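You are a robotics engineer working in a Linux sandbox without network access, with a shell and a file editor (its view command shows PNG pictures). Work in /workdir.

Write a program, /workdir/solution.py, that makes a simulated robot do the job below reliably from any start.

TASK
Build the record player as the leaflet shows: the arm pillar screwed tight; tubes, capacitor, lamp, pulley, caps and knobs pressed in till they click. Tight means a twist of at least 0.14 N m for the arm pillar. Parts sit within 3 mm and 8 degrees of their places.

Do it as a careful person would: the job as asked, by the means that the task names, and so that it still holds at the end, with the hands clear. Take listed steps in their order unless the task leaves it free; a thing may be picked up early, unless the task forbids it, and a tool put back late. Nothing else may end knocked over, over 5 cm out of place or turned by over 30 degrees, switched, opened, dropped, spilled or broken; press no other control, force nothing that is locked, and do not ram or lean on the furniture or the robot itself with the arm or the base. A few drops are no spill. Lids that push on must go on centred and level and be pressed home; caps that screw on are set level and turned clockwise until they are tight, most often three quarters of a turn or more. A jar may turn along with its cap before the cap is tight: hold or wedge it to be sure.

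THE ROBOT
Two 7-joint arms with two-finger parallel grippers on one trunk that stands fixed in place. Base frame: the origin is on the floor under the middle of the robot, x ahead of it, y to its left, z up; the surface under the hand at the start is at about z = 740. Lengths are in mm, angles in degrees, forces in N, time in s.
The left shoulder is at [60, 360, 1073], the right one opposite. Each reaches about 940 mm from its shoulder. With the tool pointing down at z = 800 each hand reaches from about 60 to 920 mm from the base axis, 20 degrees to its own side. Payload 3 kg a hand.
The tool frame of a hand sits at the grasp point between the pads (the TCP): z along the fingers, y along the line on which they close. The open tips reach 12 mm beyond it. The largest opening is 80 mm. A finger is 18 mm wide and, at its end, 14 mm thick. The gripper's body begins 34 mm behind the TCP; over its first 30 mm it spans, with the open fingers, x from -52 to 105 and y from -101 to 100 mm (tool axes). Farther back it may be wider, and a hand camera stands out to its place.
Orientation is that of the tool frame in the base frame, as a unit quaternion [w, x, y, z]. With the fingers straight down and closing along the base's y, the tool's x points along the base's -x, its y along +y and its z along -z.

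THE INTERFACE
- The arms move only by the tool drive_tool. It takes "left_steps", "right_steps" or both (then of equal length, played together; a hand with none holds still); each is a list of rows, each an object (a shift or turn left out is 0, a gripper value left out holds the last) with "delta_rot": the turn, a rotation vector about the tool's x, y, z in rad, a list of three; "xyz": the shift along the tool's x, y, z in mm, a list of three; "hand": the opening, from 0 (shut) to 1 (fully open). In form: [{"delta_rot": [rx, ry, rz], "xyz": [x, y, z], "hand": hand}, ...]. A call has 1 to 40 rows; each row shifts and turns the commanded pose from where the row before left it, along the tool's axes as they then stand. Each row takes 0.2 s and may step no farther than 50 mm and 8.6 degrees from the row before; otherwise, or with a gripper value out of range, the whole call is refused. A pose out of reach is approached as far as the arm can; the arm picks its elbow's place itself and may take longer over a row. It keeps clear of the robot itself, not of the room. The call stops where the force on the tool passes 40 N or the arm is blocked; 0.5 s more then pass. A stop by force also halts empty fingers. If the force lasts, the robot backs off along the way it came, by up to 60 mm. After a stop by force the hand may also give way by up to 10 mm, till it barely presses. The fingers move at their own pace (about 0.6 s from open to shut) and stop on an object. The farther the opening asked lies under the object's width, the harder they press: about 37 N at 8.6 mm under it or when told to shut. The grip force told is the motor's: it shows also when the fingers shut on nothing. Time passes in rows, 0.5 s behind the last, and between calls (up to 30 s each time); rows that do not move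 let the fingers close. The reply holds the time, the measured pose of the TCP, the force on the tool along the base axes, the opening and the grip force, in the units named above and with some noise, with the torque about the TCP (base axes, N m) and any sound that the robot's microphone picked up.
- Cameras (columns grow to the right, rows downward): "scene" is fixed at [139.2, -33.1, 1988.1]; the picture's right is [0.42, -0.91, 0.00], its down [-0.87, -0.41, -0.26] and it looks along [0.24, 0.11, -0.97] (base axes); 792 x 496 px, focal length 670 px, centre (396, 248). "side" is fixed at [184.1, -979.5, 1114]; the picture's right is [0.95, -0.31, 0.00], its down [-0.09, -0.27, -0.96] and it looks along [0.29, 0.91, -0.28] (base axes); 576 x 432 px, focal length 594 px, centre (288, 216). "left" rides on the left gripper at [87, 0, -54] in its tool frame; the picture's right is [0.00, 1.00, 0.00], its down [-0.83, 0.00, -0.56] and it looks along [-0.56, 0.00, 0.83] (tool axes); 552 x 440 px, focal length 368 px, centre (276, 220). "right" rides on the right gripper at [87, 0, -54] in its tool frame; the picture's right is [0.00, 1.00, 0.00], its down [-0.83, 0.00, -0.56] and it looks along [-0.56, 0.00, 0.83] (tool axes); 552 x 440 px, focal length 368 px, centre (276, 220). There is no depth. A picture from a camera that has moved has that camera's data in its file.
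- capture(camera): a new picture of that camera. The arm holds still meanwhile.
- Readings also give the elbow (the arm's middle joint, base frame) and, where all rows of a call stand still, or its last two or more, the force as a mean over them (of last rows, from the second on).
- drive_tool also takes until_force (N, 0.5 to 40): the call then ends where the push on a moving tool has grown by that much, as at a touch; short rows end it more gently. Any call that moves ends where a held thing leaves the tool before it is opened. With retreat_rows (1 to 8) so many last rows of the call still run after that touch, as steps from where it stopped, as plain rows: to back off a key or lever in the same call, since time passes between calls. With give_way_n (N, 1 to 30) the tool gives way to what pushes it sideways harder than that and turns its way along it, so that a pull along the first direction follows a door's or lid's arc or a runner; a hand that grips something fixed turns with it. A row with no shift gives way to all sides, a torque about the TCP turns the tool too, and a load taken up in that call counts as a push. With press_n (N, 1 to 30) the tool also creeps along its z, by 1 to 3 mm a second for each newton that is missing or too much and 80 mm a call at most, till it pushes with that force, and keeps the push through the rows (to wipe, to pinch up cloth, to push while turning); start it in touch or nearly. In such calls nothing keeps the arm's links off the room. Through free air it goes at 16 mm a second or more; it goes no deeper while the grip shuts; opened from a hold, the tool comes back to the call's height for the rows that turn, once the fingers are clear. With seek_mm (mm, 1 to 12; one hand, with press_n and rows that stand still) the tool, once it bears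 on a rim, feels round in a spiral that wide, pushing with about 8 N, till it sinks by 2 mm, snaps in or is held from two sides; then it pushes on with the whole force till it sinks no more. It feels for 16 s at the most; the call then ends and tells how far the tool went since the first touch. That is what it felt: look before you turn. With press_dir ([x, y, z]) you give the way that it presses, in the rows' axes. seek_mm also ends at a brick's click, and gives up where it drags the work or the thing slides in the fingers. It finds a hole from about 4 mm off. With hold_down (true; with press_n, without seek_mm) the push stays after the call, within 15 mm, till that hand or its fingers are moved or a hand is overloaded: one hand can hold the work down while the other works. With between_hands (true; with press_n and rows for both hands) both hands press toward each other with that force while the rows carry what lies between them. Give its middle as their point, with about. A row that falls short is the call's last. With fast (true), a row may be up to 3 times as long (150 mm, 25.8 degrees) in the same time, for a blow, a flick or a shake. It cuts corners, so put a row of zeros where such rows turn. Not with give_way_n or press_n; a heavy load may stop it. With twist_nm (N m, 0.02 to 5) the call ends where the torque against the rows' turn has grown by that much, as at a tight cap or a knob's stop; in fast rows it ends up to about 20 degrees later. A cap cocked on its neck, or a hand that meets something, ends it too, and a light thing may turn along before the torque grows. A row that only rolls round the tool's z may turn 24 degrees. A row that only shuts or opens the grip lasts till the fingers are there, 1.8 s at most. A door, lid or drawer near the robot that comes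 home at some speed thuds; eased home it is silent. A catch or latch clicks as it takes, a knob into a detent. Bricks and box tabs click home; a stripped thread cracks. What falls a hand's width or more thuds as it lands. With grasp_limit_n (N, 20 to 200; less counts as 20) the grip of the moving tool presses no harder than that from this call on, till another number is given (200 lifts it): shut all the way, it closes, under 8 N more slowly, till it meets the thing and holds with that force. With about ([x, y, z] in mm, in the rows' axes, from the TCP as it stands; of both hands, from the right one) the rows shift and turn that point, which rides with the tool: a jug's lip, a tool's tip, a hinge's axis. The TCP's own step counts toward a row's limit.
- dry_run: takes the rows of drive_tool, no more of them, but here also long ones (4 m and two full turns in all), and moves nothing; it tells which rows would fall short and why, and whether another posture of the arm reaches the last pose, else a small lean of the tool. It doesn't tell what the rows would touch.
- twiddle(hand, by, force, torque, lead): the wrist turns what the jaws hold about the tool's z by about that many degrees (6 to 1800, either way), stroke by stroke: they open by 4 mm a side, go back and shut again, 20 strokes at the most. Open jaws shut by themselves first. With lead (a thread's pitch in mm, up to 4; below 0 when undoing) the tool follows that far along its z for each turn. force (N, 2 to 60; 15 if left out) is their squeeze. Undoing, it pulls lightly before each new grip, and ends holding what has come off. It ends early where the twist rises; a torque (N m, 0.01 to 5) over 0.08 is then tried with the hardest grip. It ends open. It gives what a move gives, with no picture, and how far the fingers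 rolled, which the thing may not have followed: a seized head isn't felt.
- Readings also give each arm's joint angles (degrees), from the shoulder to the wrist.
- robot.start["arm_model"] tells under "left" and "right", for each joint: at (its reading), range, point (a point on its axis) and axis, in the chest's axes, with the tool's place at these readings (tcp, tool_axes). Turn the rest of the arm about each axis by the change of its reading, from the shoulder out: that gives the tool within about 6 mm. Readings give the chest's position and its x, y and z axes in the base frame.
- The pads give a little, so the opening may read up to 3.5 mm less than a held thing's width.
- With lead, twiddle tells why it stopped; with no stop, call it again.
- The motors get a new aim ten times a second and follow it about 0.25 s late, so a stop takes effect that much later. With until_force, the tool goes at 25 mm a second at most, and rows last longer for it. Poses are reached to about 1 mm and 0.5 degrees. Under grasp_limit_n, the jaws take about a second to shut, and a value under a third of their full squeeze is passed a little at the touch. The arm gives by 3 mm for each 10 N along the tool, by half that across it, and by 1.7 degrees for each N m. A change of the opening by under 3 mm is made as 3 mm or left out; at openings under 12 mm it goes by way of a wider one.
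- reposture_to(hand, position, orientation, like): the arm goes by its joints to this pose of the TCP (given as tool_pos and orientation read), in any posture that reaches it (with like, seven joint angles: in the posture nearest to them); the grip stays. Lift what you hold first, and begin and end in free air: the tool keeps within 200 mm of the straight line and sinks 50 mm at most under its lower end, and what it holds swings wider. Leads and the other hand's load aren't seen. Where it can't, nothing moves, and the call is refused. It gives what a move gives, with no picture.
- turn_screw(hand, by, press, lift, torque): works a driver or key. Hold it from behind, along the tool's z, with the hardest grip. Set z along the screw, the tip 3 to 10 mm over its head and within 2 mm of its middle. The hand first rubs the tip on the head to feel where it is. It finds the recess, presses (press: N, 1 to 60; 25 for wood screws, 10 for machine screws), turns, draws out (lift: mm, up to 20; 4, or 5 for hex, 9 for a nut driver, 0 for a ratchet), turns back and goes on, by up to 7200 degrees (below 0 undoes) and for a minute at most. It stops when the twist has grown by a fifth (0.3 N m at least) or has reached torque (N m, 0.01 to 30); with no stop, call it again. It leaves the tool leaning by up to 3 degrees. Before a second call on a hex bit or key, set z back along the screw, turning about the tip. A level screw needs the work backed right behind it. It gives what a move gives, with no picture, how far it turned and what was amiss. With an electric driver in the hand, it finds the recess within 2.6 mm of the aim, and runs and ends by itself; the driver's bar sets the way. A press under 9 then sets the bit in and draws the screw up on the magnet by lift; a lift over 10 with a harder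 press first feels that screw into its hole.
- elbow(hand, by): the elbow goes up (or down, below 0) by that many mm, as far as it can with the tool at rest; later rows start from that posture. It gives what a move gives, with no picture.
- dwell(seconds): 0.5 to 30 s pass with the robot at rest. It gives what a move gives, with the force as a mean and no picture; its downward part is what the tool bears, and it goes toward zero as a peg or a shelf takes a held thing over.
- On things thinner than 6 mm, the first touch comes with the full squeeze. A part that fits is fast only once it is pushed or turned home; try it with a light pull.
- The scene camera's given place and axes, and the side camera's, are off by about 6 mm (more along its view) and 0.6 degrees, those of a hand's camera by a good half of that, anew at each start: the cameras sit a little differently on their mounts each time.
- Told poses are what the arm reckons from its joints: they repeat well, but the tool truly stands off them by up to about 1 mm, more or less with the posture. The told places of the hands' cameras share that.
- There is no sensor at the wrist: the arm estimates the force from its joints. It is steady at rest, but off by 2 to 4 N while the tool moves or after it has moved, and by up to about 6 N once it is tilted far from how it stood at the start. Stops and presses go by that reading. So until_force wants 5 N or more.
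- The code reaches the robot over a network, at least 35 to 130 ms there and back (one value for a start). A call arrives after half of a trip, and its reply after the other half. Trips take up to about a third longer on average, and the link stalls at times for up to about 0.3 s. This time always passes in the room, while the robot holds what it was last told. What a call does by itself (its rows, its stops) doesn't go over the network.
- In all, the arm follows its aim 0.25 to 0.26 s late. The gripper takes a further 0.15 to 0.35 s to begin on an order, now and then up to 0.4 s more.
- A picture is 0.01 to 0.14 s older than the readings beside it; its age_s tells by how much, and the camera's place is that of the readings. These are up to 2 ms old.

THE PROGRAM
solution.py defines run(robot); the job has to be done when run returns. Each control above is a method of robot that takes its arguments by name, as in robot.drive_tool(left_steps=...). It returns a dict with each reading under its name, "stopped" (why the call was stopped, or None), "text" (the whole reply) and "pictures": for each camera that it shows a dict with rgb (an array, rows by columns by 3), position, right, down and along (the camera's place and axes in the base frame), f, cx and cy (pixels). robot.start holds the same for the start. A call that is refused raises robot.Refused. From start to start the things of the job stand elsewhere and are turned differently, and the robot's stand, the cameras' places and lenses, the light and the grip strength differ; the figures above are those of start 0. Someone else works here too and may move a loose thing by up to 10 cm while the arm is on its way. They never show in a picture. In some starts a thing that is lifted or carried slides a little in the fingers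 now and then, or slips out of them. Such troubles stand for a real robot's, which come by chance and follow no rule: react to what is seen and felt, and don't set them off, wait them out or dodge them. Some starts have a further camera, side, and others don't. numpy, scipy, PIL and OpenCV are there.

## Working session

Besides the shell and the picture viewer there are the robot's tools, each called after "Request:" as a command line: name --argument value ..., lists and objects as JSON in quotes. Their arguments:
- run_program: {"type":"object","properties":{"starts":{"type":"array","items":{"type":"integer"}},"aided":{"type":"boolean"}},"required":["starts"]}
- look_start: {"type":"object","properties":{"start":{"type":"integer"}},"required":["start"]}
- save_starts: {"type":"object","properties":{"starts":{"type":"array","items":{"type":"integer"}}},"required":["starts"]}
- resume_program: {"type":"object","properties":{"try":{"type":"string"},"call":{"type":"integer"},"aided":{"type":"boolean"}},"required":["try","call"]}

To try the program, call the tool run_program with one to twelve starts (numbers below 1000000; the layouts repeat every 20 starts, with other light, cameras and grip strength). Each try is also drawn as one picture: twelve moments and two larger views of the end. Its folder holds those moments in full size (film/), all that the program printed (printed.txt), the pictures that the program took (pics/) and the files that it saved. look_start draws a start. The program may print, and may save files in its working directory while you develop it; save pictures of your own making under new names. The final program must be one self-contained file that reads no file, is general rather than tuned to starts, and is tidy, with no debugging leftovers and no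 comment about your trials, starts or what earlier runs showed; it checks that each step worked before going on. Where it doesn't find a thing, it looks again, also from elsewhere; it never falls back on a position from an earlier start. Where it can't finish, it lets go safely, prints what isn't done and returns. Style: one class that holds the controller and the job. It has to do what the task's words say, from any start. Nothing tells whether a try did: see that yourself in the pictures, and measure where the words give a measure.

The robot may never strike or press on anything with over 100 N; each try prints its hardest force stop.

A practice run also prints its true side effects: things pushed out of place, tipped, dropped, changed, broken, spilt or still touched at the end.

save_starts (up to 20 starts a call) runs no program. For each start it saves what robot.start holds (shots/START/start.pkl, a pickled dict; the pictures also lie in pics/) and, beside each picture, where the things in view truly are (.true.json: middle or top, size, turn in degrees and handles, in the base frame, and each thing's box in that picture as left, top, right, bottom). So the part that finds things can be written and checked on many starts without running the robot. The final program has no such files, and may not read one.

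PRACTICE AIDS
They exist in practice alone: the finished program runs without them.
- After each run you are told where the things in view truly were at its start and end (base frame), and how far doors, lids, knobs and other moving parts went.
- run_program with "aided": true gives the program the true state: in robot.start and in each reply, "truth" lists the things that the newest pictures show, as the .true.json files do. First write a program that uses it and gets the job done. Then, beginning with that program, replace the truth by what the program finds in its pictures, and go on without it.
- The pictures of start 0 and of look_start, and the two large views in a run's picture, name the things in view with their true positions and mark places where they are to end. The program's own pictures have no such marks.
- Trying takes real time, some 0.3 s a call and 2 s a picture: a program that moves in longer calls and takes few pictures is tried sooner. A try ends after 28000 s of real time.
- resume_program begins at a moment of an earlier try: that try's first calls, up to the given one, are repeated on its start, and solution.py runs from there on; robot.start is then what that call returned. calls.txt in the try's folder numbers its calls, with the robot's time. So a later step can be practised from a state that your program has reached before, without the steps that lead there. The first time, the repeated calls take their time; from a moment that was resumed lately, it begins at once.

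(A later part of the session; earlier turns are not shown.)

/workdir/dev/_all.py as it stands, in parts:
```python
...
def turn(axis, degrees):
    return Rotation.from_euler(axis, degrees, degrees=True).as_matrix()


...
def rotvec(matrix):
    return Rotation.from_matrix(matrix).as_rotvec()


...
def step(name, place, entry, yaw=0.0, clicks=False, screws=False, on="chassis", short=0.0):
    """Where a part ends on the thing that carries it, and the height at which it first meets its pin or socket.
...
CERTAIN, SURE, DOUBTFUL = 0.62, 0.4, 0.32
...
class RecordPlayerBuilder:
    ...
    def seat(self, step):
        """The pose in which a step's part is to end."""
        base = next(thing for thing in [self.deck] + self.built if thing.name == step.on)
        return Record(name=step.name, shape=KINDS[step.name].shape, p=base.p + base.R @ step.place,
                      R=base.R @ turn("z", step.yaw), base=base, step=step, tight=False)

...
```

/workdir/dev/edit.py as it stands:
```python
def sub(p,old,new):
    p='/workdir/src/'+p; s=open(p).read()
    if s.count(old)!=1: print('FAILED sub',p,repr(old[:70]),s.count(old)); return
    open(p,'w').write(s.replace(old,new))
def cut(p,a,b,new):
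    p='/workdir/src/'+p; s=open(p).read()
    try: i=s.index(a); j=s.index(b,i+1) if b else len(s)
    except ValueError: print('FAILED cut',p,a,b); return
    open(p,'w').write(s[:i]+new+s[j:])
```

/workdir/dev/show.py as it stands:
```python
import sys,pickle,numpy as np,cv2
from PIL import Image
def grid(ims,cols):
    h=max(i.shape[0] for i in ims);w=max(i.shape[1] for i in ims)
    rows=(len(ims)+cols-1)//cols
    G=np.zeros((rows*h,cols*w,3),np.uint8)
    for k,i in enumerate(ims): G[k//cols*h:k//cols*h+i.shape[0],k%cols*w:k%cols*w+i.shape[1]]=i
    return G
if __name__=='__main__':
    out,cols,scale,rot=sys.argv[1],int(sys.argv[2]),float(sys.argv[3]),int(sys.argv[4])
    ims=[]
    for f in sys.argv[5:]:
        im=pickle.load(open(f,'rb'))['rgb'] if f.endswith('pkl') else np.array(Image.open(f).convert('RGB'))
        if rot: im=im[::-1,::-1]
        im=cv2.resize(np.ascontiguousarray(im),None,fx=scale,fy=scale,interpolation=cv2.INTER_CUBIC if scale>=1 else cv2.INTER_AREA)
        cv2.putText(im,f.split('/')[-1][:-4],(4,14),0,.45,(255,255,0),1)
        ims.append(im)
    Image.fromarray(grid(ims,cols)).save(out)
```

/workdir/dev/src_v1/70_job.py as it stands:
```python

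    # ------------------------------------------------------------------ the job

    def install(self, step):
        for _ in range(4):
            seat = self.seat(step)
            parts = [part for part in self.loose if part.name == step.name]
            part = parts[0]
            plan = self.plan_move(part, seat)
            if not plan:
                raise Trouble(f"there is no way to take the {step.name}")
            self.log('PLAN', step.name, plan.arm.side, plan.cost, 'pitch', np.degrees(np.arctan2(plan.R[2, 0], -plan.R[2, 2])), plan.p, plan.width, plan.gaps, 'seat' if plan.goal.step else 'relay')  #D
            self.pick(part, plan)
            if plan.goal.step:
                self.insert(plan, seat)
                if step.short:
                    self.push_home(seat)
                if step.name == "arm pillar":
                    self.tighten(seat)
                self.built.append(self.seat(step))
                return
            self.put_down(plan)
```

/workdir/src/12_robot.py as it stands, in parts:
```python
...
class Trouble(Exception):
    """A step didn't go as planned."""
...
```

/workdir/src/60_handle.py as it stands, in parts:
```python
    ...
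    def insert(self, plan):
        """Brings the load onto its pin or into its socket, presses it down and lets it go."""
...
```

```bash
cd /workdir && cat src/60_handle.py src/70_job.py src/99_run.py
```

```text
    # ------------------------------------------------------------------ taking and laying down

    def recheck(self, arm, part):
        """Looks at a part from the hand that is about to take it; tells whether it lies as was planned for."""
        view, others = self.look(arm), self.things(but=part)
        self.balance(view, self.things())
        found = [self.polish([view], part, others, least=0.15, freedom=(4, 4, 0.4, 0, 0, 8))]
        if found[0].sure < 0.55 and found[0].share < 0.8:
            self.balance(view, others)
            pose = max(self.resting_poses(part.name), key=lambda pose: pose[0][2] @ part.R[2])
            found += self.candidates([view], part.name, [pose], others, 1)
        seen = max(found, key=lambda new: new.sure - np.linalg.norm(new.p - part.p) / 1000)
        self.log('recheck', part.name, seen.sure, seen.share, seen.p - part.p, np.degrees(rotvec(seen.R @ part.R.T))[2], len(found))  #D
        if seen.sure < DOUBTFUL and seen.share < 0.75:
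            self.forget(part)
            raise Trouble(f"the {part.name} isn't where it was")
        ways = self.ways(seen)
        seen.p, seen.R = np.r_[seen.p[:2], part.p[2] if seen is found[0] else seen.p[2]], ways[(ways * part.R).sum((1, 2)).argmax()]
        shift, angle = self.middle(seen) - self.middle(part), rotvec(seen.R @ part.R.T)
        part.p, part.R = seen.p, seen.R
        return np.linalg.norm(shift) < 3.5 and np.degrees(np.linalg.norm(angle)) < 4

    def pick(self, part, plan):
        """Takes a part up; tells whether it did, or found that the part's pose calls for a new plan."""
        arm, part.R = plan.arm, plan.ways[0]
        self.attempt = Record(arm=arm, p=part.p + part.R @ plan.p, R=part.R @ plan.R)
        self.travel(arm, plan.hovers[0])
        self.set_opening(arm, plan.width + 2 * plan.gaps[0], grasp_limit_n=200)
        for _ in range(2):
            if not self.recheck(arm, part):
                self.withdraw(arm, self.attempt.p[2])
                return False
            p, R = part.p + part.R @ plan.p, part.R @ plan.R
            self.approach(arm, p + NEAR * UP, R)
        self.aim(arm, p + NEAR * UP, R)
        if self.lower(arm, p, R) > 1.5:
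            raise Trouble(f"the fingers met something beside the {part.name}")
        self.pause(arm, 2)
        load = Record(name=part.name, shape=part.shape, p=(part.p - arm.p) @ arm.R, R=plan.R.T)
        load.p[1] = (-plan.p @ plan.R)[1]
        self.log('at grasp', (arm.p - p) @ R, np.degrees(rotvec(R.T @ arm.R)))  #D
        self.set_opening(arm, 0)
        self.log('grip', arm.width, plan.width, arm.force)  #D
        if not (-3.5 < arm.width - plan.width < 2.5 if plan.firm else arm.width > 0.6 * plan.width):
            self.set_opening(arm, plan.width + 2 * plan.gaps[0])
            self.forget(part)
            raise Trouble(f"the fingers didn't close on the {part.name}")
        arm.load, load.width, load.gap = load, arm.width, plan.gaps[-1]
        self.forget(part)
        self.rise(arm, HOVER)
        return True

    def withdraw(self, arm, level):
        """Brings the hand back to its waiting height above a level."""
        if arm.p[2] < level + HOVER - 5:
            self.rise(arm, level + HOVER - arm.p[2])

    @staticmethod
    def carried(arm):
        """The load in the base frame."""
        return Record(name=arm.load.name, shape=arm.load.shape, p=arm.p + arm.R @ arm.load.p, R=arm.R @ arm.load.R)

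    @staticmethod
    def carrying(arm, goal, height):
        """The tool's pose that has the load at a height above the goal."""
        R = goal.R @ arm.load.R.T
        return goal.p + height * UP - R @ arm.load.p, R

    def edge_scores(self, views, part, shift, axes, reach, grain):
        """How well the load's edges lie on those that the pictures share, for a grid of shifts round a given one."""
        moved, view = copy(part), views[-1]
        moved.p = part.p + shift
        edges = self.edges(view, moved, [view.fingers], 5)
        grid = np.stack(np.meshgrid(np.arange(-reach, reach + 0.01, grain), np.arange(-reach, reach + 0.01, 0.3 * grain)), -1) @ axes
        if len(edges.points) < 5:
            return np.zeros(grid.shape[:2]), grid + shift
        pixels, (nx, ny), sharp = self.project(view, edges.points[:, None] + grid.reshape(-1, 3)), edges.normals.T[:, :, None, None], []
        for slopes in map(self.slopes, views):
            dx, dy = [self.sample(slope, pixels) for slope in slopes]
            sharp.append(np.linalg.norm(dx * nx + dy * ny, axis=-1) - np.linalg.norm(dy * nx - dx * ny, axis=-1))
        scores = (np.clip(np.min(sharp, 0) / 0.3, 0, 1) ** 0.7 * self.in_frame(view, pixels)).sum(0) / (len(pixels) + 5)
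        return scores.reshape(grid.shape[:2]), grid + shift

    def see_slide(self, arm, views):
        """Finds how far the load has slid between the pads, if pictures against different backgrounds plainly show that it has."""
        part = self.carried(arm)
        away = unit(arm.R @ ((self.middle(part) - views[-1].p) @ arm.R * [1, 0, 1]))
        axes = np.array([away, np.cross(away, arm.R[:, 1])])
        scores, shifts = self.edge_scores(views, part, np.zeros(3), axes, 13, 1.0)
        peaks = np.argwhere(scores == ndimage.maximum_filter(scores, (9, 5)))
        found = []
        for start in [np.zeros(3)] + [shifts[cell] for cell in sorted(map(tuple, peaks), key=lambda cell: -scores[cell])[:5]]:
            fine, near = self.edge_scores(views, part, start, axes, 1.2, 0.4)
            found.append((fine.max(), near.reshape(-1, 3)[fine.argmax()]))
        score, slide = max(found, key=lambda item: item[0])
        self.log('slide', part.name, score, score - found[0][0], slide, arm.width)  #D
        self.slid = score, score - found[0][0], slide  #D
        if score > found[0][0] + 0.1 and np.linalg.norm(slide) > 2.5:
            arm.load.p = arm.load.p + slide @ arm.R

    def release(self, arm):
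        """Lets go of the load and takes the hand up."""
        load, arm.load = arm.load, None
        self.set_opening(arm, load.width + 2 * load.gap + 1)
        self.rise(arm, HOVER)

    def put_down(self, plan):
        """Lays the load on a free spot of the table."""
        arm, rest = plan.arm, copy(plan.ends[-1])
        rest.R, arm.load.gap = plan.ways[-1], plan.gaps[-1]
        self.attempt = Record(arm=arm, p=rest.p + rest.R @ plan.p, R=rest.R @ plan.R)
        self.travel(arm, plan.hovers[-1])
        self.approach(arm, *self.carrying(arm, rest, 25))
        short = self.lower(arm, *self.carrying(arm, rest, -1.5), 6)
        self.log('put down', rest.p, short)  #D
        if short > 16:
            raise Trouble(f"something is in the way of laying down the {rest.name}")
        self.loose.append(self.carried(arm))
        self.loose[-1].p[2], self.loose[-1].R = rest.p[2], rest.R
        self.release(arm)

    def set_aside(self, arm):
        """Lays down a load that can't go on to its seat, as it is held."""
        load, others = arm.load, self.things()
        hold = Record(R=load.R.T, p=-load.p[None] @ load.R, cost=np.zeros(1), width=load.width, firm=True)
        poses = sorted(self.resting_poses(load.name), key=lambda pose: -pose[0][2, 2])
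        for rest in self.rests(load, arm.p, others, poses):
            plan = self.plan([rest], [hold], others, arms=[arm])
            if plan and not self.blame(arm, (rest.p + plan.ways[0] @ plan.p)[None], (plan.ways[0] @ plan.R)[None]):
                return self.put_down(plan)
        raise Trouble(f"there is nowhere to lay down the {load.name}")

    # ------------------------------------------------------------------ seating

    def see_seat(self, arm, view, seat):
        """Measures where the seat lies for this hand in this posture."""
        base = copy(seat.base)
        others = self.things(but=seat.base) + ([self.carried(arm)] if arm.load else [])
        share = self.fit([view], base, others, (1, 1, 0.2, 0, 0, 0 if seat.base is self.deck else 1), (6, 4, 3, 2, 1.5))
        self.log('seat', share, base.p + base.R @ seat.step.place - seat.p)  #D
        if share > 0.4:
            seat.p = base.p + base.R @ seat.step.place

    def press(self, arm, force, calm, rows=10, **more):
        """Pushes straight down, yielding to what pushes the tool sideways more than it did in free air."""
        aside = (arm.force - calm) * [1, 1, 0]
        shift = unit(aside) * np.clip(0.15 * (np.linalg.norm(aside) - 3), 0, 1.5)
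        steps = [{"xyz": (shift @ arm.R).tolist()}] + [{"xyz": [0, 0, 0]}] * (rows - 1)
        reply = self.drive(arm, steps, press_n=force, press_dir=(-arm.R[2]).tolist(), **more)
        self.note(arm, f'press {force}', reply)  #D

    def bear_down(self, arm, floor, step, calm):
        """Pushes ever harder till the part clicks, or the tool is down at the floor, or it sinks no more; then eases off."""
        force, most = 12, 12 if step.screws else 30
        for _ in range(16):
            if self.clicked() or arm.p[2] < floor + (-4.0 if step.clicks else 0.7):
                break
            before = arm.p[2]
            self.press(arm, force, calm)
            sunk = before - arm.p[2]
            if force >= most and sunk < 0.3:
                break
            if sunk < 5:
                force = min(force + 6, most)
        reply = self.drive(arm, [{"xyz": (GIVE * ((arm.force - calm) @ arm.R)).tolist()}, {"xyz": [0, 0, 0]}])
        self.note(arm, 'after', reply)  #D

    def clicked(self):
        """Whether the part has been heard to snap in, and not to pop out again."""
        return self.heard.rfind("snap") > self.heard.rfind("pop")

    def insert(self, plan):
        """Brings the load onto its pin or into its socket, presses it down and lets it go."""
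        arm, step = plan.arm, plan.ends[-1].step
        seat = self.seat(step)
        seat.R = plan.ways[-1]
        self.attempt = Record(arm=arm, p=seat.p + seat.R @ plan.p, R=seat.R @ plan.R)
        self.travel(arm, plan.hovers[-1])
        views = [self.look(arm)]
        self.approach(arm, *self.carrying(arm, seat, step.lead + 14))
        views.append(self.look(arm))
        self.see_slide(arm, views)
        self.see_seat(arm, views[1], seat)
        p, R = self.carrying(arm, seat, step.short)
        if np.linalg.norm(p - self.attempt.p) > 4 and not self.has_room(p, R, plan.width + 2 * GAP, self.things()):
            raise Trouble(f"the {step.name} has slid in the fingers")
        self.aim(arm, *self.carrying(arm, seat, step.lead + 4))
        calm, floor, self.heard = arm.force, self.carrying(arm, seat, 0)[0][2], ""
        self.focus = seat  #D
        self.built.append(self.seat(step))
        for height, stride in ((step.lead - 6, GENTLE), (5, CAUTIOUS), (-2, GENTLE)):
            height = max(height, step.short or -2)
            if arm.p[2] > floor + height + 0.5:
                reply = self.glide(arm, *self.carrying(arm, seat, height), stride, until_force=8)
                self.note(arm, f'down {height:.1f} {bool(reply["stopped"])}', reply)  #D
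                if reply["stopped"]:
                    break
        if arm.p[2] > floor + max(0.6 * step.lead, step.lead - 5, step.short + 1.5):
            self.press(arm, 12, arm.force, 1, seek_mm=3)
            if arm.p[2] > floor + step.lead - 1.5 and not self.clicked():
                self.built.pop()
                raise Trouble(f"the {step.name} stands on the rim of its seat")
        if not step.short:
            self.bear_down(arm, floor, step, calm)
        self.look(arm)  #D
        self.release(arm)

    def inspect(self, seat):
        """The part that should be on a seat, as it is seen from two sides."""
        views, others = self.look_twice(self.middle(seat), 190, 40), self.things(but=seat)
        for view in views:
            deck = copy(self.deck)
            if self.fit([view], deck, self.things(but=self.deck), (1, 1, 1, 0, 0, 0), (4, 3, 2)) > 0.4:
                view.p = view.p + self.deck.p - deck.p
            self.balance(view, others)
        found = []
        for height in np.arange(0, seat.step.lead + 2, 3):
            part = copy(seat)
            part.p = seat.p + height * UP
            found.append(self.judge(views, part, others, (4, 3, 2, 2), (1.5, 1.5, 2, 2, 2, 2), 0.15))
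        seen = max(found, key=lambda part: part.sure + part.share / 2)
        around = rotvec(seen.R @ seat.R.T) * [1, 1, bool(KINDS[seat.name].symmetry)]
        seen.height, seen.aside = (self.middle(seen) - self.middle(seat))[2], np.hypot(*(self.middle(seen) - self.middle(seat))[:2])
        seen.askew = np.degrees(np.linalg.norm(around))
        self.log('inspect', seat.name, seen.sure, seen.share, 'h', seen.height, 'aside', seen.aside, 'askew', seen.askew, np.array([f.sure for f in found]) * 100)  #D
        return seen

    def come_down_on(self, seat, height, opening):
        """Brings an upright hand to just above a height over a seat; gives the arm and the tool's pose at that height."""
        p, others = seat.p + height * UP, self.things(but=seat)
        relief, R = self.relief(p, others), turn("z", np.arange(0, 360, 10.0)[:, None]) @ TOOL_DOWN
        crowding, places = np.concatenate([self.crowding(relief, p[None], way, opening) for way in R]), np.tile(p, (len(R), 1))
        found = []
        for arm in self.arms:
            q, cost = self.postures(arm, places, R)
            above, reached = self.inverse(arm, places + HOVER * UP, R, q, 10)
            cost += crowding + self.strain(arm, above) + self.blame(arm, places, R)
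            cost[~reached | (self.arm_gaps(arm, q, others) < 8)] = np.inf
            found.append((cost.min(), arm, above[cost.argmin()], R[cost.argmin()]))
        cost, arm, q, R = min(found, key=lambda item: item[0])
        if not np.isfinite(cost):
            raise Trouble(f"the hand can't come down on the {seat.name}")
        self.attempt = Record(arm=arm, p=p, R=R)
        self.travel(arm, q)
        self.set_opening(arm, opening)
        self.approach(arm, p + 45 * UP, R)
        here = copy(seat)
        self.see_seat(arm, self.look(arm), here)
        return arm, here.p + height * UP, R

    def push_home(self, seat, height):
        """Presses with the fingertips on the top of a part that stands this high above its place."""
        top = max(solid.high[2] for solid in seat.shape if (solid.low[:2] < 15).all() and (solid.high[:2] > -15).all())
        arm, p, R = self.come_down_on(seat, height + top + TIP, 12.5 if seat.step.lead > top else 0.0)
        self.approach(arm, p + 8 * UP, R)
        self.aim(arm, p + 6 * UP, R)
        calm = arm.force
        self.focus = Record(p=p - height * UP)  #D
        self.lower(arm, p - 2 * UP, R)
        self.log('top', arm.p - p)  #D
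        self.bear_down(arm, p[2] - height, seat.step, calm)
        self.rise(arm, HOVER + height)

    def tighten(self, seat):
        """Turns the pillar down on its stud till the twist is reached; one that has seized early is undone first."""
        arm, p, R = self.come_down_on(seat, seat.shape[0].z1, 40.0)
        self.aim(arm, p + 40 * UP, R)
        if self.lower(arm, p, R) > 1.5:
            raise Trouble(f"the fingers met something beside the {seat.name}")
        if seat.tight:
            self.command("twiddle", hand=arm.side, by=-720, force=30, lead=-THREAD)
        for _ in range(3):
            reply = self.command("twiddle", hand=arm.side, by=900, force=30, torque=TWIST, lead=THREAD)
            self.focus = Record(p=p); self.note(arm, 'twiddle', reply)  #D
            seat.tight = "rose to the torque" in reply["text"]
            if seat.tight:
                break
        self.rise(arm, HOVER)

    def make_fast(self, seat):
        """Sees to it that a part which was let go on its seat has clicked, is tight or is seen to be down."""
        step, before = seat.step, np.inf
        for _ in range(4):
            if step.clicks and self.clicked():
                return
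            seen = self.inspect(seat)
            there = seen.sure > DOUBTFUL or seen.share > 0.6
            if not there or seen.aside > 2.7 or seen.askew > 6 or not step.screws and seen.height > max(before - 1, 1.5):
                self.built.pop()
                self.loose += [seen] * there
                raise Trouble(f"the {step.name} isn't on its seat")
            if seen.height < 1.5 and not step.clicks and seat.tight == step.screws:
                seat.R = turn("z", np.degrees(rotvec(seen.R @ seat.R.T)[2])) @ seat.R
                return
            before = seen.height
            if step.screws:
                self.tighten(seat)
            else:
                self.push_home(seat, seen.height)
        if not (step.clicks and self.clicked()):
            self.doubts.append(f"the {step.name} is in its place, but hasn't been felt or heard to go fully home")

    # ------------------------------------------------------------------ the job

    def get_bearings(self):
        """Finds the chassis, the leaflet and all the parts, and sets the cameras right."""
        self.park()
        for shift in (0, 60, -60):
            views = self.survey(shift)
            self.deck = self.find_deck(views) or self.deck
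            self.leaflet = self.deck and self.find_leaflet(views)
            if self.leaflet:
                break
        if not self.deck:
            raise Trouble("the chassis isn't to be seen")
        self.surroundings = [Record(shape=SURROUNDINGS, p=self.deck.p, R=self.deck.R)]
        self.calibrate()
        for view in views:
            self.mount(view)
        self.leaflet = self.find_leaflet(views) or self.leaflet
        views = self.scan()
        if self.leaflet:
            self.fit(views, self.leaflet, [self.deck], (3, 3, 0.5, 0, 1, 1), (4, 3, 2), turn("z", np.degrees(np.arctan2(*self.leaflet.R[1::-1, 0]))))
        self.take_stock(views, fallen=False)
        self.search(self.missing())

    def search(self, names):
        """Looks over the whole table from one side after another, till none of these parts is missing."""
        for yaw, slant in ((70, 24), (-70, 24), (0, 0), (0, 34)):
            if any(name in self.missing() for name in names):
                self.take_stock(self.scan(yaw, slant))

    def choose(self, step):
        """The plan that best brings a step on: its part to the seat, to a handier spot, or a neighbour out of its way."""
        if not any(part.name == step.name for part in self.loose):
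            self.search([step.name])
        parts = [part for part in self.loose if part.name == step.name]
        if not parts:
            raise Trouble(f"the {step.name} isn't to be found")
        plans = list(filter(None, [self.plan_move(part, step) for part in parts]))
        plans = plans or list(filter(None, map(self.plan_clearing, parts)))
        if not plans:
            self.mishap = self.middle(parts[0])
            self.forget(parts[0])
            raise Trouble(f"there is no way to take the {step.name}")
        return min(plans, key=lambda plan: plan.cost)

    def clear_hands(self):
        """Takes the hands up from wherever they are, and lays down what they hold."""
        for arm in self.arms:
            if self.path_gaps(arm, arm.q[None], self.other(arm).q)[0] < 40 and arm.p[2] < self.table + 250:
                self.rise(arm, HOVER)
            if arm.load:
                self.set_aside(arm)

    def install(self, step):
        """Does one of the leaflet's steps; after a mishap it sees how things lie, and tries another way."""
        self.failures, self.heard, reason = [], "", "it never got to its seat"
        for _ in range(TRIES):
            self.attempt = None
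            try:
                if self.mishap is not None:
                    self.clear_hands()
                    self.take_stock(self.look_twice(self.mishap, 280, 15))
                    self.mishap = None
                if not (self.built and self.built[-1].step is step):
                    plan = self.choose(step)
                    self.log('PLAN', plan.ends[0].name, plan.arm.side, plan.cost, 'pitch', np.degrees(np.arctan2(plan.R[2, 0], -plan.R[2, 2])), plan.p, plan.width, np.array(plan.gaps), 'seat' if plan.ends[-1].step else 'relay')  #D
                    if not self.pick(plan.ends[0], plan):
                        continue
                    if not plan.ends[-1].step:
                        self.put_down(plan)
                        continue
                    self.insert(plan)
                return self.make_fast(self.built[-1])
            except Trouble as trouble:
                print(f"{step.name}: {trouble}")
                self.log('TROUBLE', step.name, trouble)  #D
                self.failures, reason = self.failures + [self.attempt] * bool(self.attempt), trouble
                if self.mishap is None:
                    self.mishap = (self.attempt or self.seat(step)).p
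        raise Trouble(reason)

    def build(self):
        """Does the whole job, and tells how it ended."""
        done = 0
        try:
            self.get_bearings()
            for step in STEPS:
                self.install(step)
                done += 1
        except Trouble as trouble:
            self.doubts.append(f"{trouble}; not fitted: {', '.join(step.name for step in STEPS[done:])}")
        try:
            self.clear_hands()
            self.final_look()  #D
            self.park()
        except Trouble as trouble:
            self.doubts.append(f"the hands couldn't be taken away: {trouble}")
        for doubt in self.doubts:
            print("Not done:", doubt)
        if not self.doubts:
            print(f"All {done} parts are fitted; the arm pillar was tightened to {TWIST} N m.")


def run(robot):
    RecordPlayerBuilder(robot).build()
```

```bash
cd /workdir && cat dev/hooks.py dev/build.py dev/vis.py dev/plantest.py
```

```text
    def keep(self, arm, reply, tag=''):
        import pickle, inspect
        self.n_shots = getattr(self, 'n_shots', 0) + 1
        names = [f.function for f in inspect.stack()[2:6]]
        tag = tag or '_'.join([n for n in names if n not in ('look_from', 'look', '<listcomp>')][:2])
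        pack = lambda t: t and dict(name=t.name, p=t.p.copy(), R=t.R.copy())
        d = dict(reply['pictures'][arm.side], cam=arm.side, width=arm.width, camera=dict(vars(arm.camera)), tool=(arm.p, arm.R), q=arm.q, table=self.table,
                 load=pack(arm.load), things=[pack(t) for t in self.things()], built=len(self.built), tag=tag, truth=reply.get('truth'))
        pickle.dump(d, open(f'shot_{self.n_shots:03d}_{tag}.pkl', 'wb'))
        if self.n_shots == 1:
            pickle.dump({k: v for k, v in self.robot.start.items()}, open('start.pkl', 'wb'))

    def log(self, *a):
        import time
        np.set_printoptions(precision=1, suppress=True, linewidth=200)
        with open('log.txt', 'a') as f:
            print(f'[{getattr(self, "n_shots", 0)} {getattr(self, "n_shots", 0) + getattr(self, "n_calls", 0)} {getattr(self, "clock", 0):.0f}s]', *[round(float(x), 2) if isinstance(x, (float, np.floating)) else x for x in a], file=f)

    def note(self, arm, tag, reply):
        lines = [l for l in reply['text'].splitlines() if not l.startswith(('left_', 'right_', 'time', 'chest', 'stops so')) and 'stopped in row' not in l and 'changed by' not in l and 'joints allow' not in l]
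        at = (self.carried(arm).p if arm.load else arm.p) - self.focus.p
        self.log('   ', tag, at, 'F', arm.force, 'w', arm.width, *lines)

    def watch(self, control, arguments, reply):
        self.n_calls = getattr(self, 'n_calls', 0) + 1
        self.clock = reply['time']
        heard = [l for l in reply['text'].splitlines() if l.startswith('heard')]
        if heard and 'snap' not in heard[0] or reply['stopped'] and 'until_force' not in arguments and control != 'twiddle':
            self.log('   !', control, reply['stopped'], *heard, [k for k in arguments if 'steps' not in k])

    def final_look(self):
        if self.deck:
            for yaw in (0, 90, -90):
                self.look_at(self.deck.p + [0, 0, 20], 300, yaw, 34)
"""build.py [final | EXPERIMENT.py]: writes solution.py"""
import sys,glob,re
def source(mode=None):
    fs=sorted(glob.glob('/workdir/src/*.py'))
    body=''.join(open(f).read() for f in fs if not f.endswith('99_run.py'))
    tail=''.join(open(f).read() for f in fs if f.endswith('99_run.py'))
    if mode=='final':
        return ''.join(l for l in (body+tail).splitlines(True) if not l.rstrip().endswith('#D'))
    return body+open('/workdir/dev/hooks.py').read()+(tail if not mode else '\n\n'+open(mode).read())
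if __name__=='__main__':
    s=source(sys.argv[1] if len(sys.argv)>1 else None); compile(s,'solution.py','exec'); open('/workdir/solution.py','w').write(s); print(len(s.splitlines()),'lines')
import sys,glob,pickle,time,os
os.environ['OMP_NUM_THREADS']='1'; os.environ['OPENBLAS_NUM_THREADS']='1'
sys.path.insert(0,'/workdir/dev')
from PIL import Image
from show import grid
import build
_s=build.source(); exec(compile(_s,'/workdir/dev/_all.py','exec')); open('/workdir/dev/_all.py','w').write(_s) if os.environ.get('ALL','1')=='1' else 0
np.set_printoptions(precision=2,suppress=True,linewidth=170)
TN={'output transformer':'transformer','platter bearing':'bearing','motor pulley':'pulley','amplifier tube':'tube','pilot lamp':'lamp'}
def shape_of(n): return DECK if n=='chassis' else LEAFLET if n=='leaflet' else KINDS[n].shape
def unpack(t): return t and Record(name=t['name'],p=t['p'].copy(),R=t['R'].copy(),shape=shape_of(t['name']))
def builder(run):
    f=run+'/start.pkl' if os.path.exists(run+'/start.pkl') else run
    return RecordPlayerBuilder(Record(start=pickle.load(open(f,'rb')),Refused=KeyError))
def load(b,run,nums=None,state=False):
    out=[]
    for f in sorted(glob.glob(run+'/shot_*.pkl')):
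        n=int(os.path.basename(f).split('_')[1])
        if nums is not None and n not in nums: continue
        d=pickle.load(open(f,'rb')); arm=b.arms[d['cam']=='right']; arm.width=d['width']; arm.p,arm.R=d['tool']; arm.q=d['q']
        if state:
            arm.camera=Record(**d['camera']); b.table=d['table']; T=[unpack(t) for t in d['things']]
            b.deck=([t for t in T if t.name=='chassis']+[None])[0]; b.leaflet=([t for t in T if t.name=='leaflet']+[None])[0]
            b.loose=[t for t in T if t.name in KINDS]; arm.load=unpack(d['load'])
        w=b.view_of(arm,d); w.tag=d['tag']; w.n=n; w.d=d; out.append(w)
    return out
def draw(b,w,things,others=[],s=2,crop=None,gamma=1):
    im=cv2.resize((255*(w.rgb/255)**gamma).astype('u1'),None,fx=s,fy=s,interpolation=cv2.INTER_CUBIC)
    allp=[]
    for t in things:
        e=b.edges(w,t,[o for o in things+others+[w.fingers] if o is not t])
        if not len(e.pixels): continue
        off,st=b.match(w,e,2); allp.append(e.pixels)
        for p,o,k in zip(e.pixels,off,st):
            cv2.circle(im,tuple(np.round(((p+.5)*s-.5)*16).astype(int)),14,(0,255,0) if abs(o)<1 and k>.08 else (255,0,0),-1,cv2.LINE_AA,4)
    if crop and allp:
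        c=(np.vstack(allp).min(0)+np.vstack(allp).max(0))/2*s
        im=cv2.getRectSubPix(im,(crop,crop),(float(round(c[0])),float(round(c[1]))))
    return im
def save(ims,cols,name='a'): Image.fromarray(grid(ims,cols)).save(f'/workdir/view/{name}.png')
def adjust(b,x,prior,model,n_views,reaches=(4,3,2,2,1.5),verbose=True):
    """model(x,k)->(view,thing,others); x refined by edge matches"""
    x=np.array(x,float); x0=x.copy(); prior=np.array(prior,float)
    for reach in reaches:
        Js,rs,ws=[],[],[]
        for k in range(n_views):
            w,t,o=model(x,k); e=b.edges(w,t,o)
            if not len(e.pixels): continue
            off,st=b.match(w,e,reach)
            eye=(w.p-t.p)@t.R; lo,hi=b.bounds(t.shape); step=3*np.linalg.norm(eye-(lo+hi)/2)/w.f
            n0=len(b.outline(t.shape,eye,step)[0])
            J=np.zeros((len(off),len(x)))
            for i in np.flatnonzero(prior>0):
                for h in(1e-4,-1e-4):
                    y=x.copy(); y[i]+=h; w2,t2,_=model(y,k)
                    if t2.shape is t.shape and (t2.p==t.p).all() and (t2.R==t.R).all() and (w2.p==w.p).all() and (w2.R==w.R).all(): break
                    L=b.outline(t2.shape,(w2.p-t2.p)@t2.R,step)[0]
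                    if len(L)==n0:
                        J[:,i]=((b.project(w2,L[e.index]@t2.R.T+t2.p)-e.pixels)*e.normals).sum(1)/h; break
            Js.append(J*prior); rs.append(off); ws.append(np.clip((st-.05)/.25,0,1))
        J=np.vstack(Js); r=np.concatenate(rs); tr=np.concatenate(ws); d=np.zeros(len(x)); tot=np.where(prior>0,(x-x0)/np.maximum(prior,1e-9),0)
        for width in reach*np.array([1,.6,.4,.3,.3]):
            wt=tr/(1+((r-J@d)/width)**2)**2
            H=J.T@(J*wt[:,None])+np.eye(len(x)); d=np.linalg.solve(H,J.T@(wt*r)-tot)
        x+=d*prior
        res=r-J@d
    if verbose: print('n',len(r),'rms',np.sqrt((wt*res**2).sum()/wt.sum()),'inl',np.mean((np.abs(res)<1)&(tr>0)))
    return x,np.sqrt(np.diag(np.linalg.inv(H)))*prior

def prepared(r):
    """builder with deck, calibration and leaflet from an e5-type run, and its scan views"""
    b=builder(r); W=load(b,r,range(19,35),True); c=r+'/cal.pkl'
    if not os.path.exists(c):
        b.log=lambda *a: None
        pickle.dump(b.find_leaflet(W+load(b,r,range(1,19))),open(c,'wb')); del b.log
    b.leaflet=pickle.load(open(c,'rb'))
    return b,W
from vis import *
def world(s):
    r=(glob.glob(f'runs/009_start{s}')+glob.glob(f'runs/010_start{s}'))[0]; b,W=prepared(r); b.loose=pickle.load(open(r+'/loose.pkl','rb'))
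    for p in b.loose: p.shape=KINDS[p.name].shape
    b.surroundings=[Record(shape=SURROUNDINGS,p=b.deck.p,R=b.deck.R)]; b.log=lambda *a:None
    for a in b.arms: a.q=a.rest
    return b
say=lambda pl:'%s %s %.0f c%.1f h%.0f e%.0f w%.0f g%s'%(pl.ends[0].name,pl.arm.side[0],np.degrees(np.arctan2(pl.R[2,0],-pl.R[2,2])),pl.cost,pl.p[2],pl.p[0],pl.width,'/'.join('%g'%round(g) for g in pl.gaps))
def upto(b,name):
    for st in STEPS:
        if st.name==name: return st
        b.forget([p for p in b.loose if p.name==st.name][0]); b.built.append(b.seat(st))
def play(b,st,out):
    for k in range(5):
        try: pl=b.choose(st)
        except Trouble as e: out.append('NONE '+str(e)); b.built.append(b.seat(st)); return
        b.forget(pl.ends[0])
        if pl.ends[-1].step:
            if pl.cost>6 and st.name!='lamp' : out.append(say(pl))
            b.built.append(b.seat(st)); return
        out.append('RELAY '+say(pl)); r=pl.ends[-1]; b.loose.append(Record(name=r.name,shape=r.shape,p=r.p,R=pl.ways[-1]))
    out.append('LOOP '+st.name)
if __name__=='__main__':
  for s in sys.argv[1:]:
    s,*only=s.split(':'); b=world(s); out=[]; t0=time.time()
    for st in [upto(b,only[0])] if only else STEPS: play(b,st,out)
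    print(s,round(time.time()-t0),'s:','; '.join(out),flush=True)
```

```bash
cd /workdir && cat > dev/t.py <<'EOF'
import sys; sys.path.insert(0,'/workdir/dev')
from edit import *
sub('60_handle.py','''            there = seen.sure > DOUBTFUL or seen.share > 0.6
            if not there or seen.aside > 2.7 or seen.askew > 6 or not step.screws and seen.height > max(before - 1, 1.5):
                self.built.pop()
                self.loose += [seen] * there
                raise Trouble(f"the {step.name} isn't on its seat")
            if seen.height < 1.5 and not step.clicks and seat.tight == step.screws:
                seat.R = turn("z", np.degrees(rotvec(seen.R @ seat.R.T)[2])) @ seat.R
                return
''','''            there, down = seen.share > 0.47, seen.height < (2.5 if step.screws else 1.8)
            stuck = not down and not step.screws and seen.height > before - 1
            if not there or stuck or seen.aside > 2.7 or seen.askew > 6:
                self.built.pop()
                self.loose += [seen] * there
                raise Trouble(f"the {step.name} isn't on its seat")
            if down and not step.clicks and seat.tight == step.screws:
                seat.p, seat.R = np.r_[seen.p[:2], seat.p[2]], turn("z", np.degrees(rotvec(seen.R @ seat.R.T)[2])) @ seat.R
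                return
''')
sub('60_handle.py','''        if score > found[0][0] + 0.1 and np.linalg.norm(slide) > 2.5:''','''        if score > max(found[0][0] + 0.15, 0.55) and np.linalg.norm(slide) > 2.5:''')
sub('60_handle.py','''force, most = 12, 12 if step.screws else 30''','''force, most = 12, 12 if step.screws or step.on != "chassis" else 30''')
EOF
python dev/t.py && python dev/build.py && cat dev/slidetest.py && free -m
```

```text
1850 lines
from vis import *
rng=np.random.default_rng(0); R={}
for r in sys.argv[1:]:
    b=builder(r); b.log=lambda *a: None; last=None; L=[]
    for f in sorted(glob.glob(r+'/shot_*.pkl')):
        n=int(os.path.basename(f).split('_')[1]); L.append((n,'insert' in f))
    for (n0,a0),(n,a),(n2,a2) in zip(L,L[1:],L[2:]):
        if a0 or not(a and a2): continue
        W=load(b,r,[n],True); true=W[0].arm.load
        if not true: continue
        W+=load(b,r,[n2],True); arm=W[0].arm
        if not arm.load or true.name=='counterweight' and n>180: continue
        for mag in (0,4,9):
            a=rng.uniform(0,6.28); d=mag*np.array([np.cos(a),0,np.sin(a)]); arm.load=copy(true); arm.load.p=true.p-d
            b.see_slide(arm,W); sc,gain,sl=b.slid
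            R.setdefault(true.name,[]).append((mag,sc,gain,np.linalg.norm(sl-arm.R@d),np.linalg.norm(sl),n,int(r.split('start')[1])))
for nm,v in R.items():
    v=np.array(v); z=v[v[:,0]==0]; m=v[v[:,0]>0]; far=z[z[:,4]>2.5]
    hit=(m[:,2]>.1)&(m[:,4]>2.5)
    print('%-14s n%2d score %.2f..%.2f false gain %s | found %d/%d wrong %d err %s'%(nm,len(z),z[:,1].min(),z[:,1].max(),far[:,[2,5,6]][far[:,2]>.04].tolist() and far[:,[2,5,6]][far[:,2]>.04].round(2).tolist(),hit.sum(),len(m),(hit&(m[:,3]>3)).sum(),np.percentile(m[hit,3],[50,100]) if hit.any() else ''))
               total        used        free      shared  buff/cache   available
Mem:            3984         306        3742          13         121        3678
Swap:              0           0           0
```

Request:
run_program --starts '[0,1,2,3,4,5]' --aided true

```text
start 0: the program ran to its end; ended at 2084 s after 1262 calls; force stops 0; side effects: none; picture: runs/021_start0/film.png
truly, at the start (base frame, mm): idler wheel middle [317.0, 572.0, 745.0], turned -54.0 degrees; platter bearing middle [353.0, 457.0, 750.0], turned -75.0 degrees; platter middle [630.0, 482.0, 760.0], turned 54.0 degrees; output transformer middle [434.0, -296.0, 760.0], turned 157.0 degrees; arm rest middle [645.0, -321.0, 762.0], turned -128.0 degrees; tone arm middle [575.0, -212.0, 753.0], turned -92.0 degrees; counterweight middle [624.0, -410.0, 747.0], turned 156.0 degrees; motor pulley middle [357.0, 310.0, 749.0], turned 47.0 degrees; spindle cap middle [409.0, 346.0, 748.0], turned 93.0 degrees; amplifier tube middle [408.0, 563.0, 755.0], turned 145.0 degrees; amplifier tube middle [306.0, 213.0, 755.0], turned -56.0 degrees; capacitor middle [367.0, -182.0, 756.0], turned 159.0 degrees;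 pilot lamp middle [428.0, -117.0, 749.0], turned 23.0 degrees; arm pillar middle [486.0, -425.0, 753.0], turned -137.0 degrees; pivot cap middle [533.0, -321.0, 748.0], turned 133.0 degrees; control knob middle [351.0, -123.0, 749.0], turned -47.0 degrees
truly, at the end (base frame, mm): idler wheel middle [452.0, 107.0, 811.0], turned 146.0 degrees; platter bearing middle [451.0, 168.0, 812.0], turned -125.0 degrees; platter middle [451.0, 168.0, 827.0], turned 14.0 degrees; output transformer middle [567.0, 72.0, 822.0], turned 90.0 degrees; arm rest middle [426.0, -22.0, 824.0], turned -90.0 degrees; tone arm middle [478.0, -22.0, 851.0], turned -90.0 degrees; counterweight middle [576.0, -22.0, 854.0], turned -164.0 degrees; motor pulley middle [472.0, 128.0, 811.0], turned -134.0 degrees; spindle cap middle [451.0, 168.0, 855.0], turned -7.0 degrees; amplifier tube middle [571.0, 190.0, 839.0], turned 59.0 degrees; amplifier tube middle [571.0, 240.0, 839.0], turned 29.0 degrees; capacitor middle [571.0, 137.0, 830.0], turned -50.0 degrees; pilot lamp middle [511.0, 40.0, 814.0], turned -43.0 degrees; arm pillar middle [537.0, -22.0, 832.0], turned -17.0 degrees; pivot cap middle [537.0, -22.0, 859.0], turned 162.0 degrees; control knob middle [419.0, 40.0, 811.0], turned -6.0 degrees
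All 18 parts are fitted; the arm pillar was tightened to 0.25 N m.

start 1: the program ran to its end; ended at 2194 s after 1355 calls; force stops 0; side effects: none; picture: runs/021_start1/film.png
truly, at the start (base frame, mm): idler wheel middle [541.0, 312.0, 745.0], turned -7.0 degrees; platter bearing middle [399.0, 441.0, 750.0], turned -12.0 degrees; platter middle [696.0, 293.0, 760.0], turned 163.0 degrees; output transformer middle [463.0, -424.0, 760.0], turned 7.0 degrees; arm rest middle [680.0, -381.0, 762.0], turned -18.0 degrees; tone arm middle [591.0, -262.0, 753.0], turned -88.0 degrees; counterweight middle [518.0, -345.0, 747.0], turned 106.0 degrees; motor pulley middle [534.0, 175.0, 749.0], turned -142.0 degrees; spindle cap middle [510.0, 452.0, 748.0], turned -146.0 degrees; amplifier tube middle [399.0, 206.0, 755.0], turned -144.0 degrees; amplifier tube middle [391.0, -41.0, 755.0], turned 101.0 degrees; capacitor middle [673.0, -554.0, 756.0], turned 68.0 degrees; pilot lamp middle [504.0, -545.0, 749.0], turned 152.0 degrees; arm pillar middle [399.0, -116.0, 753.0], turned -9.0 degrees; pivot cap middle [433.0, -476.0, 748.0], turned 7.0 degrees; control knob middle [763.0, -328.0, 749.0], turned -60.0 degrees
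truly, at the end (base frame, mm): idler wheel middle [551.0, -42.0, 811.0], turned -117.0 degrees; platter bearing middle [551.0, 18.0, 812.0], turned -72.0 degrees; platter middle [551.0, 18.0, 827.0], turned 105.0 degrees; output transformer middle [667.0, -78.0, 822.0], turned -90.0 degrees; arm rest middle [525.0, -172.0, 824.0], turned 90.0 degrees; tone arm middle [578.0, -172.0, 851.0], turned -90.0 degrees; counterweight middle [677.0, -173.0, 854.0], turned 178.0 degrees; spindle cap middle [551.0, 18.0, 855.0], turned 144.0 degrees; amplifier tube middle [671.0, 40.0, 839.0], turned 50.0 degrees; amplifier tube middle [671.0, 90.0, 839.0], turned 72.0 degrees; capacitor middle [671.0, -14.0, 830.0], turned -50.0 degrees; pilot lamp middle [611.0, -110.0, 814.0], turned -105.0 degrees; arm pillar middle [637.0, -172.0, 832.0], turned -50.0 degrees; pivot cap middle [637.0, -172.0, 859.0], turned 57.0 degrees; control knob middle [519.0, -110.0, 811.0], turned -32.0 degrees; control knob middle [475.0, -110.0, 811.0], turned -156.0 degrees
platter: the platter slipped out of the fingers
counterweight: the counterweight slipped out of the fingers
All 18 parts are fitted; the arm pillar was tightened to 0.25 N m.

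start 2: the program ran to its end; ended at 2107 s after 1247 calls; force stops 0; side effects: none; picture: runs/021_start2/film.png
truly, at the start (base frame, mm): idler wheel middle [362.0, 374.0, 745.0], turned 28.0 degrees; platter bearing middle [441.0, 338.0, 750.0], turned 77.0 degrees; platter middle [687.0, 493.0, 760.0], turned 67.0 degrees; output transformer middle [834.0, -166.0, 760.0], turned 136.0 degrees; arm rest middle [513.0, -264.0, 762.0], turned 127.0 degrees; tone arm middle [543.0, -138.0, 753.0], turned -89.0 degrees; counterweight middle [760.0, -257.0, 747.0], turned 76.0 degrees; motor pulley middle [455.0, 489.0, 749.0], turned -44.0 degrees; spindle cap middle [753.0, 139.0, 748.0], turned 50.0 degrees; amplifier tube middle [490.0, 415.0, 755.0], turned 133.0 degrees; amplifier tube middle [448.0, 614.0, 755.0], turned -95.0 degrees; capacitor middle [716.0, -147.0, 756.0], turned 127.0 degrees; pilot lamp middle [404.0, -186.0, 749.0], turned 96.0 degrees; arm pillar middle [351.0, -282.0, 753.0], turned 143.0 degrees; pivot cap middle [569.0, -196.0, 748.0], turned -164.0 degrees; control knob middle [722.0, -329.0, 749.0], turned -20.0 degrees
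truly, at the end (base frame, mm): idler wheel middle [550.0, 107.0, 811.0], turned -92.0 degrees; platter bearing middle [551.0, 168.0, 812.0], turned -61.0 degrees; platter middle [551.0, 168.0, 827.0], turned 37.0 degrees; output transformer middle [666.0, 72.0, 822.0], turned 90.0 degrees; arm rest middle [525.0, -22.0, 824.0], turned 90.0 degrees; tone arm middle [578.0, -22.0, 851.0], turned -90.0 degrees; counterweight middle [677.0, -23.0, 854.0], turned 86.0 degrees; motor pulley middle [572.0, 128.0, 811.0], turned -148.0 degrees; spindle cap middle [551.0, 168.0, 855.0], turned 32.0 degrees; amplifier tube middle [671.0, 240.0, 839.0], turned 49.0 degrees; amplifier tube middle [671.0, 190.0, 839.0], turned -37.0 degrees; capacitor middle [671.0, 137.0, 830.0], turned -60.0 degrees; pilot lamp middle [611.0, 40.0, 814.0], turned -89.0 degrees; arm pillar middle [637.0, -22.0, 832.0], turned -110.0 degrees; pivot cap middle [637.0, -22.0, 859.0], turned -93.0 degrees; control knob middle [519.0, 40.0, 811.0], turned -7.0 degrees
All 18 parts are fitted; the arm pillar was tightened to 0.25 N m.

start 3: the program ran to its end; ended at 6524 s after 3951 calls; force stops 0; side effects: none; picture: runs/021_start3/film.png
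truly, at the start (base frame, mm): idler wheel middle [405.0, 261.0, 745.0], turned 59.0 degrees; platter bearing middle [329.0, 173.0, 750.0], turned -87.0 degrees; platter middle [637.0, 330.0, 760.0], turned 158.0 degrees; output transformer middle [366.0, -322.0, 760.0], turned -125.0 degrees; arm rest middle [316.0, -186.0, 762.0], turned -177.0 degrees; tone arm middle [502.0, -251.0, 753.0], turned 94.0 degrees; counterweight middle [542.0, -480.0, 747.0], turned 43.0 degrees; motor pulley middle [464.0, 354.0, 749.0], turned -56.0 degrees; spindle cap middle [309.0, -109.0, 748.0], turned 16.0 degrees; amplifier tube middle [301.0, 366.0, 755.0], turned -122.0 degrees; amplifier tube middle [439.0, 468.0, 755.0], turned -53.0 degrees; capacitor middle [411.0, -407.0, 756.0], turned -13.0 degrees; pilot lamp middle [406.0, -456.0, 749.0], turned -14.0 degrees; arm pillar middle [596.0, -313.0, 753.0], turned -174.0 degrees; pivot cap middle [485.0, -457.0, 748.0], turned 72.0 degrees; control knob middle [682.0, -352.0, 749.0], turned -152.0 degrees
truly, at the end (base frame, mm): platter bearing middle [451.0, 18.0, 812.0], turned -155.0 degrees; platter middle [450.0, 18.0, 827.0], turned 118.0 degrees; output transformer middle [920.0, 107.0, 762.0], turned 4.0 degrees; arm rest middle [316.0, -186.0, 762.0], turned -177.0 degrees; tone arm middle [502.0, -251.0, 753.0], turned 94.0 degrees; counterweight middle [542.0, -480.0, 747.0], turned 43.0 degrees; motor pulley middle [472.0, -22.0, 811.0], turned -157.0 degrees; spindle cap middle [451.0, 18.0, 855.0], turned 147.0 degrees; amplifier tube middle [571.0, 90.0, 839.0], turned 120.0 degrees; amplifier tube middle [571.0, 40.0, 839.0], turned 31.0 degrees; capacitor middle [571.0, -13.0, 830.0], turned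 -77.0 degrees; pilot lamp middle [511.0, -110.0, 814.0], turned 69.0 degrees; arm pillar middle [596.0, -313.0, 753.0], turned -174.0 degrees; pivot cap middle [485.0, -457.0, 748.0], turned 72.0 degrees; control knob middle [682.0, -352.0, 749.0], turned -152.0 degrees; control knob middle [456.0, -356.0, 749.0], turned -84.0 degrees
capacitor: there is no clear way for the arm
capacitor: the capacitor slipped out of the fingers
capacitor: the capacitor slipped out of the fingers
tube: the tube slipped out of the fingers
transformer: the transformer slipped out of the fingers
transformer: the transformer isn't to be found
transformer: the transformer isn't to be found
transformer: the transformer isn't to be found
transformer: the transformer isn't to be found
transformer: the transformer isn't to be found
transformer: the transformer isn't to be found
transformer: the transformer isn't to be found
transformer: the transformer isn't to be found
transformer: the transformer isn't to be found
transformer: the transformer isn't to be found
transformer: the transformer isn't to be found
transformer: the transformer isn't to be found
transformer: the transformer isn't to be found
Not done: the transformer isn't to be found; not fitted: transformer, speed knob, control knob, control knob, arm pillar, arm rest, tone arm, counterweight, pivot cap

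start 4: the program ran to its end; ended at 2121 s after 1304 calls; force stops 0; side effects: none; picture: runs/021_start4/film.png
truly, at the start (base frame, mm): idler wheel middle [458.0, 342.0, 745.0], turned -131.0 degrees; platter bearing middle [469.0, 499.0, 750.0], turned -161.0 degrees; platter middle [812.0, 427.0, 760.0], turned -149.0 degrees; output transformer middle [689.0, -426.0, 760.0], turned -71.0 degrees; arm rest middle [449.0, 7.0, 762.0], turned 21.0 degrees; tone arm middle [568.0, -272.0, 753.0], turned -90.0 degrees; counterweight middle [474.0, -187.0, 747.0], turned -50.0 degrees; motor pulley middle [449.0, 403.0, 749.0], turned -87.0 degrees; spindle cap middle [646.0, 385.0, 748.0], turned 47.0 degrees; amplifier tube middle [453.0, 183.0, 755.0], turned 37.0 degrees; amplifier tube middle [626.0, 278.0, 755.0], turned -153.0 degrees; capacitor middle [599.0, -482.0, 756.0], turned 149.0 degrees; pilot lamp middle [480.0, -353.0, 749.0], turned 117.0 degrees; arm pillar middle [677.0, -353.0, 753.0], turned -131.0 degrees; pivot cap middle [847.0, -237.0, 748.0], turned 35.0 degrees; control knob middle [792.0, -278.0, 749.0], turned 36.0 degrees
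truly, at the end (base frame, mm): idler wheel middle [601.0, 58.0, 811.0], turned 140.0 degrees; platter bearing middle [601.0, 118.0, 812.0], turned 136.0 degrees; platter middle [600.0, 118.0, 827.0], turned -138.0 degrees; output transformer middle [717.0, 21.0, 822.0], turned -90.0 degrees; arm rest middle [574.0, -72.0, 824.0], turned 90.0 degrees; tone arm middle [628.0, -72.0, 851.0], turned -90.0 degrees; counterweight middle [727.0, -72.0, 854.0], turned -131.0 degrees; motor pulley middle [622.0, 78.0, 811.0], turned -178.0 degrees; spindle cap middle [601.0, 118.0, 855.0], turned 10.0 degrees; amplifier tube middle [721.0, 189.0, 839.0], turned 70.0 degrees; amplifier tube middle [721.0, 139.0, 839.0], turned -25.0 degrees; capacitor middle [720.0, 84.0, 831.0], turned -90.0 degrees; pilot lamp middle [660.0, -10.0, 814.0], turned -122.0 degrees; arm pillar middle [686.0, -72.0, 832.0], turned -50.0 degrees; pivot cap middle [686.0, -72.0, 859.0], turned 167.0 degrees; control knob middle [568.0, -10.0, 811.0], turned 27.0 degrees
bearing: the bearing isn't where it was
idler wheel: the idler wheel slipped out of the fingers
tube: the tube slipped out of the fingers
All 18 parts are fitted; the arm pillar was tightened to 0.25 N m.

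start 5: the program ran to its end; ended at 661 s after 367 calls; force stops 0; side effects: rp valve2 is still touched; picture: runs/021_start5/film.png
truly, at the start (base frame, mm): idler wheel middle [578.0, 334.0, 745.0], turned 40.0 degrees; platter bearing middle [528.0, 405.0, 750.0], turned 74.0 degrees; platter middle [681.0, 511.0, 760.0], turned 112.0 degrees; output transformer middle [610.0, -351.0, 760.0], turned 52.0 degrees; arm rest middle [381.0, -7.0, 762.0], turned 97.0 degrees; tone arm middle [572.0, -107.0, 753.0], turned -86.0 degrees; counterweight middle [513.0, -195.0, 747.0], turned 14.0 degrees; motor pulley middle [373.0, 533.0, 749.0], turned -52.0 degrees; spindle cap middle [388.0, 173.0, 748.0], turned 69.0 degrees; amplifier tube middle [393.0, 286.0, 755.0], turned 68.0 degrees; amplifier tube middle [467.0, 481.0, 755.0], turned -168.0 degrees; capacitor middle [618.0, -220.0, 756.0], turned -148.0 degrees; pilot lamp middle [382.0, -84.0, 749.0], turned -48.0 degrees; arm pillar middle [495.0, -387.0, 753.0], turned 57.0 degrees; pivot cap middle [421.0, -276.0, 748.0], turned 62.0 degrees; control knob middle [690.0, -199.0, 749.0], turned 83.0 degrees
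truly, at the end (base frame, mm): idler wheel middle [578.0, 334.0, 745.0], turned 40.0 degrees; platter bearing middle [551.0, 168.0, 813.0], turned 31.0 degrees; platter middle [681.0, 511.0, 760.0], turned 112.0 degrees; output transformer middle [610.0, -351.0, 760.0], turned 52.0 degrees; arm rest middle [381.0, -7.0, 762.0], turned 97.0 degrees; tone arm middle [572.0, -107.0, 753.0], turned -86.0 degrees; counterweight middle [513.0, -195.0, 747.0], turned 14.0 degrees; motor pulley middle [405.0, 471.0, 748.0], turned 26.0 degrees; spindle cap middle [388.0, 173.0, 748.0], turned 69.0 degrees; amplifier tube middle [393.0, 286.0, 755.0], turned 68.0 degrees; amplifier tube middle [489.0, 463.0, 761.0], turned 174.0 degrees; capacitor middle [618.0, -220.0, 756.0], turned -148.0 degrees; pilot lamp middle [382.0, -84.0, 749.0], turned -48.0 degrees; arm pillar middle [495.0, -387.0, 753.0], turned 57.0 degrees; pivot cap middle [421.0, -276.0, 748.0], turned 62.0 degrees; control knob middle [690.0, -199.0, 749.0], turned 83.0 degrees
pulley: the pulley slipped out of the fingers
pulley: something is in the way of laying down the tube
pulley: something is in the way of laying down the tube
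pulley: something is in the way of laying down the tube
pulley: something is in the way of laying down the tube
pulley: something is in the way of laying down the tube
pulley: something is in the way of laying down the tube
pulley: something is in the way of laying down the tube
pulley: something is in the way of laying down the tube
pulley: something is in the way of laying down the tube
pulley: something is in the way of laying down the tube
pulley: something is in the way of laying down the tube
pulley: something is in the way of laying down the tube
pulley: something is in the way of laying down the tube
Not done: something is in the way of laying down the tube; not fitted: pulley, idler wheel, platter, spindle cap, capacitor, tube, tube, lamp, transformer, speed knob, control knob, control knob, arm pillar, arm rest, tone arm, counterweight, pivot cap
Not done: the hands couldn't be taken away: something is in the way of laying down the tube
```

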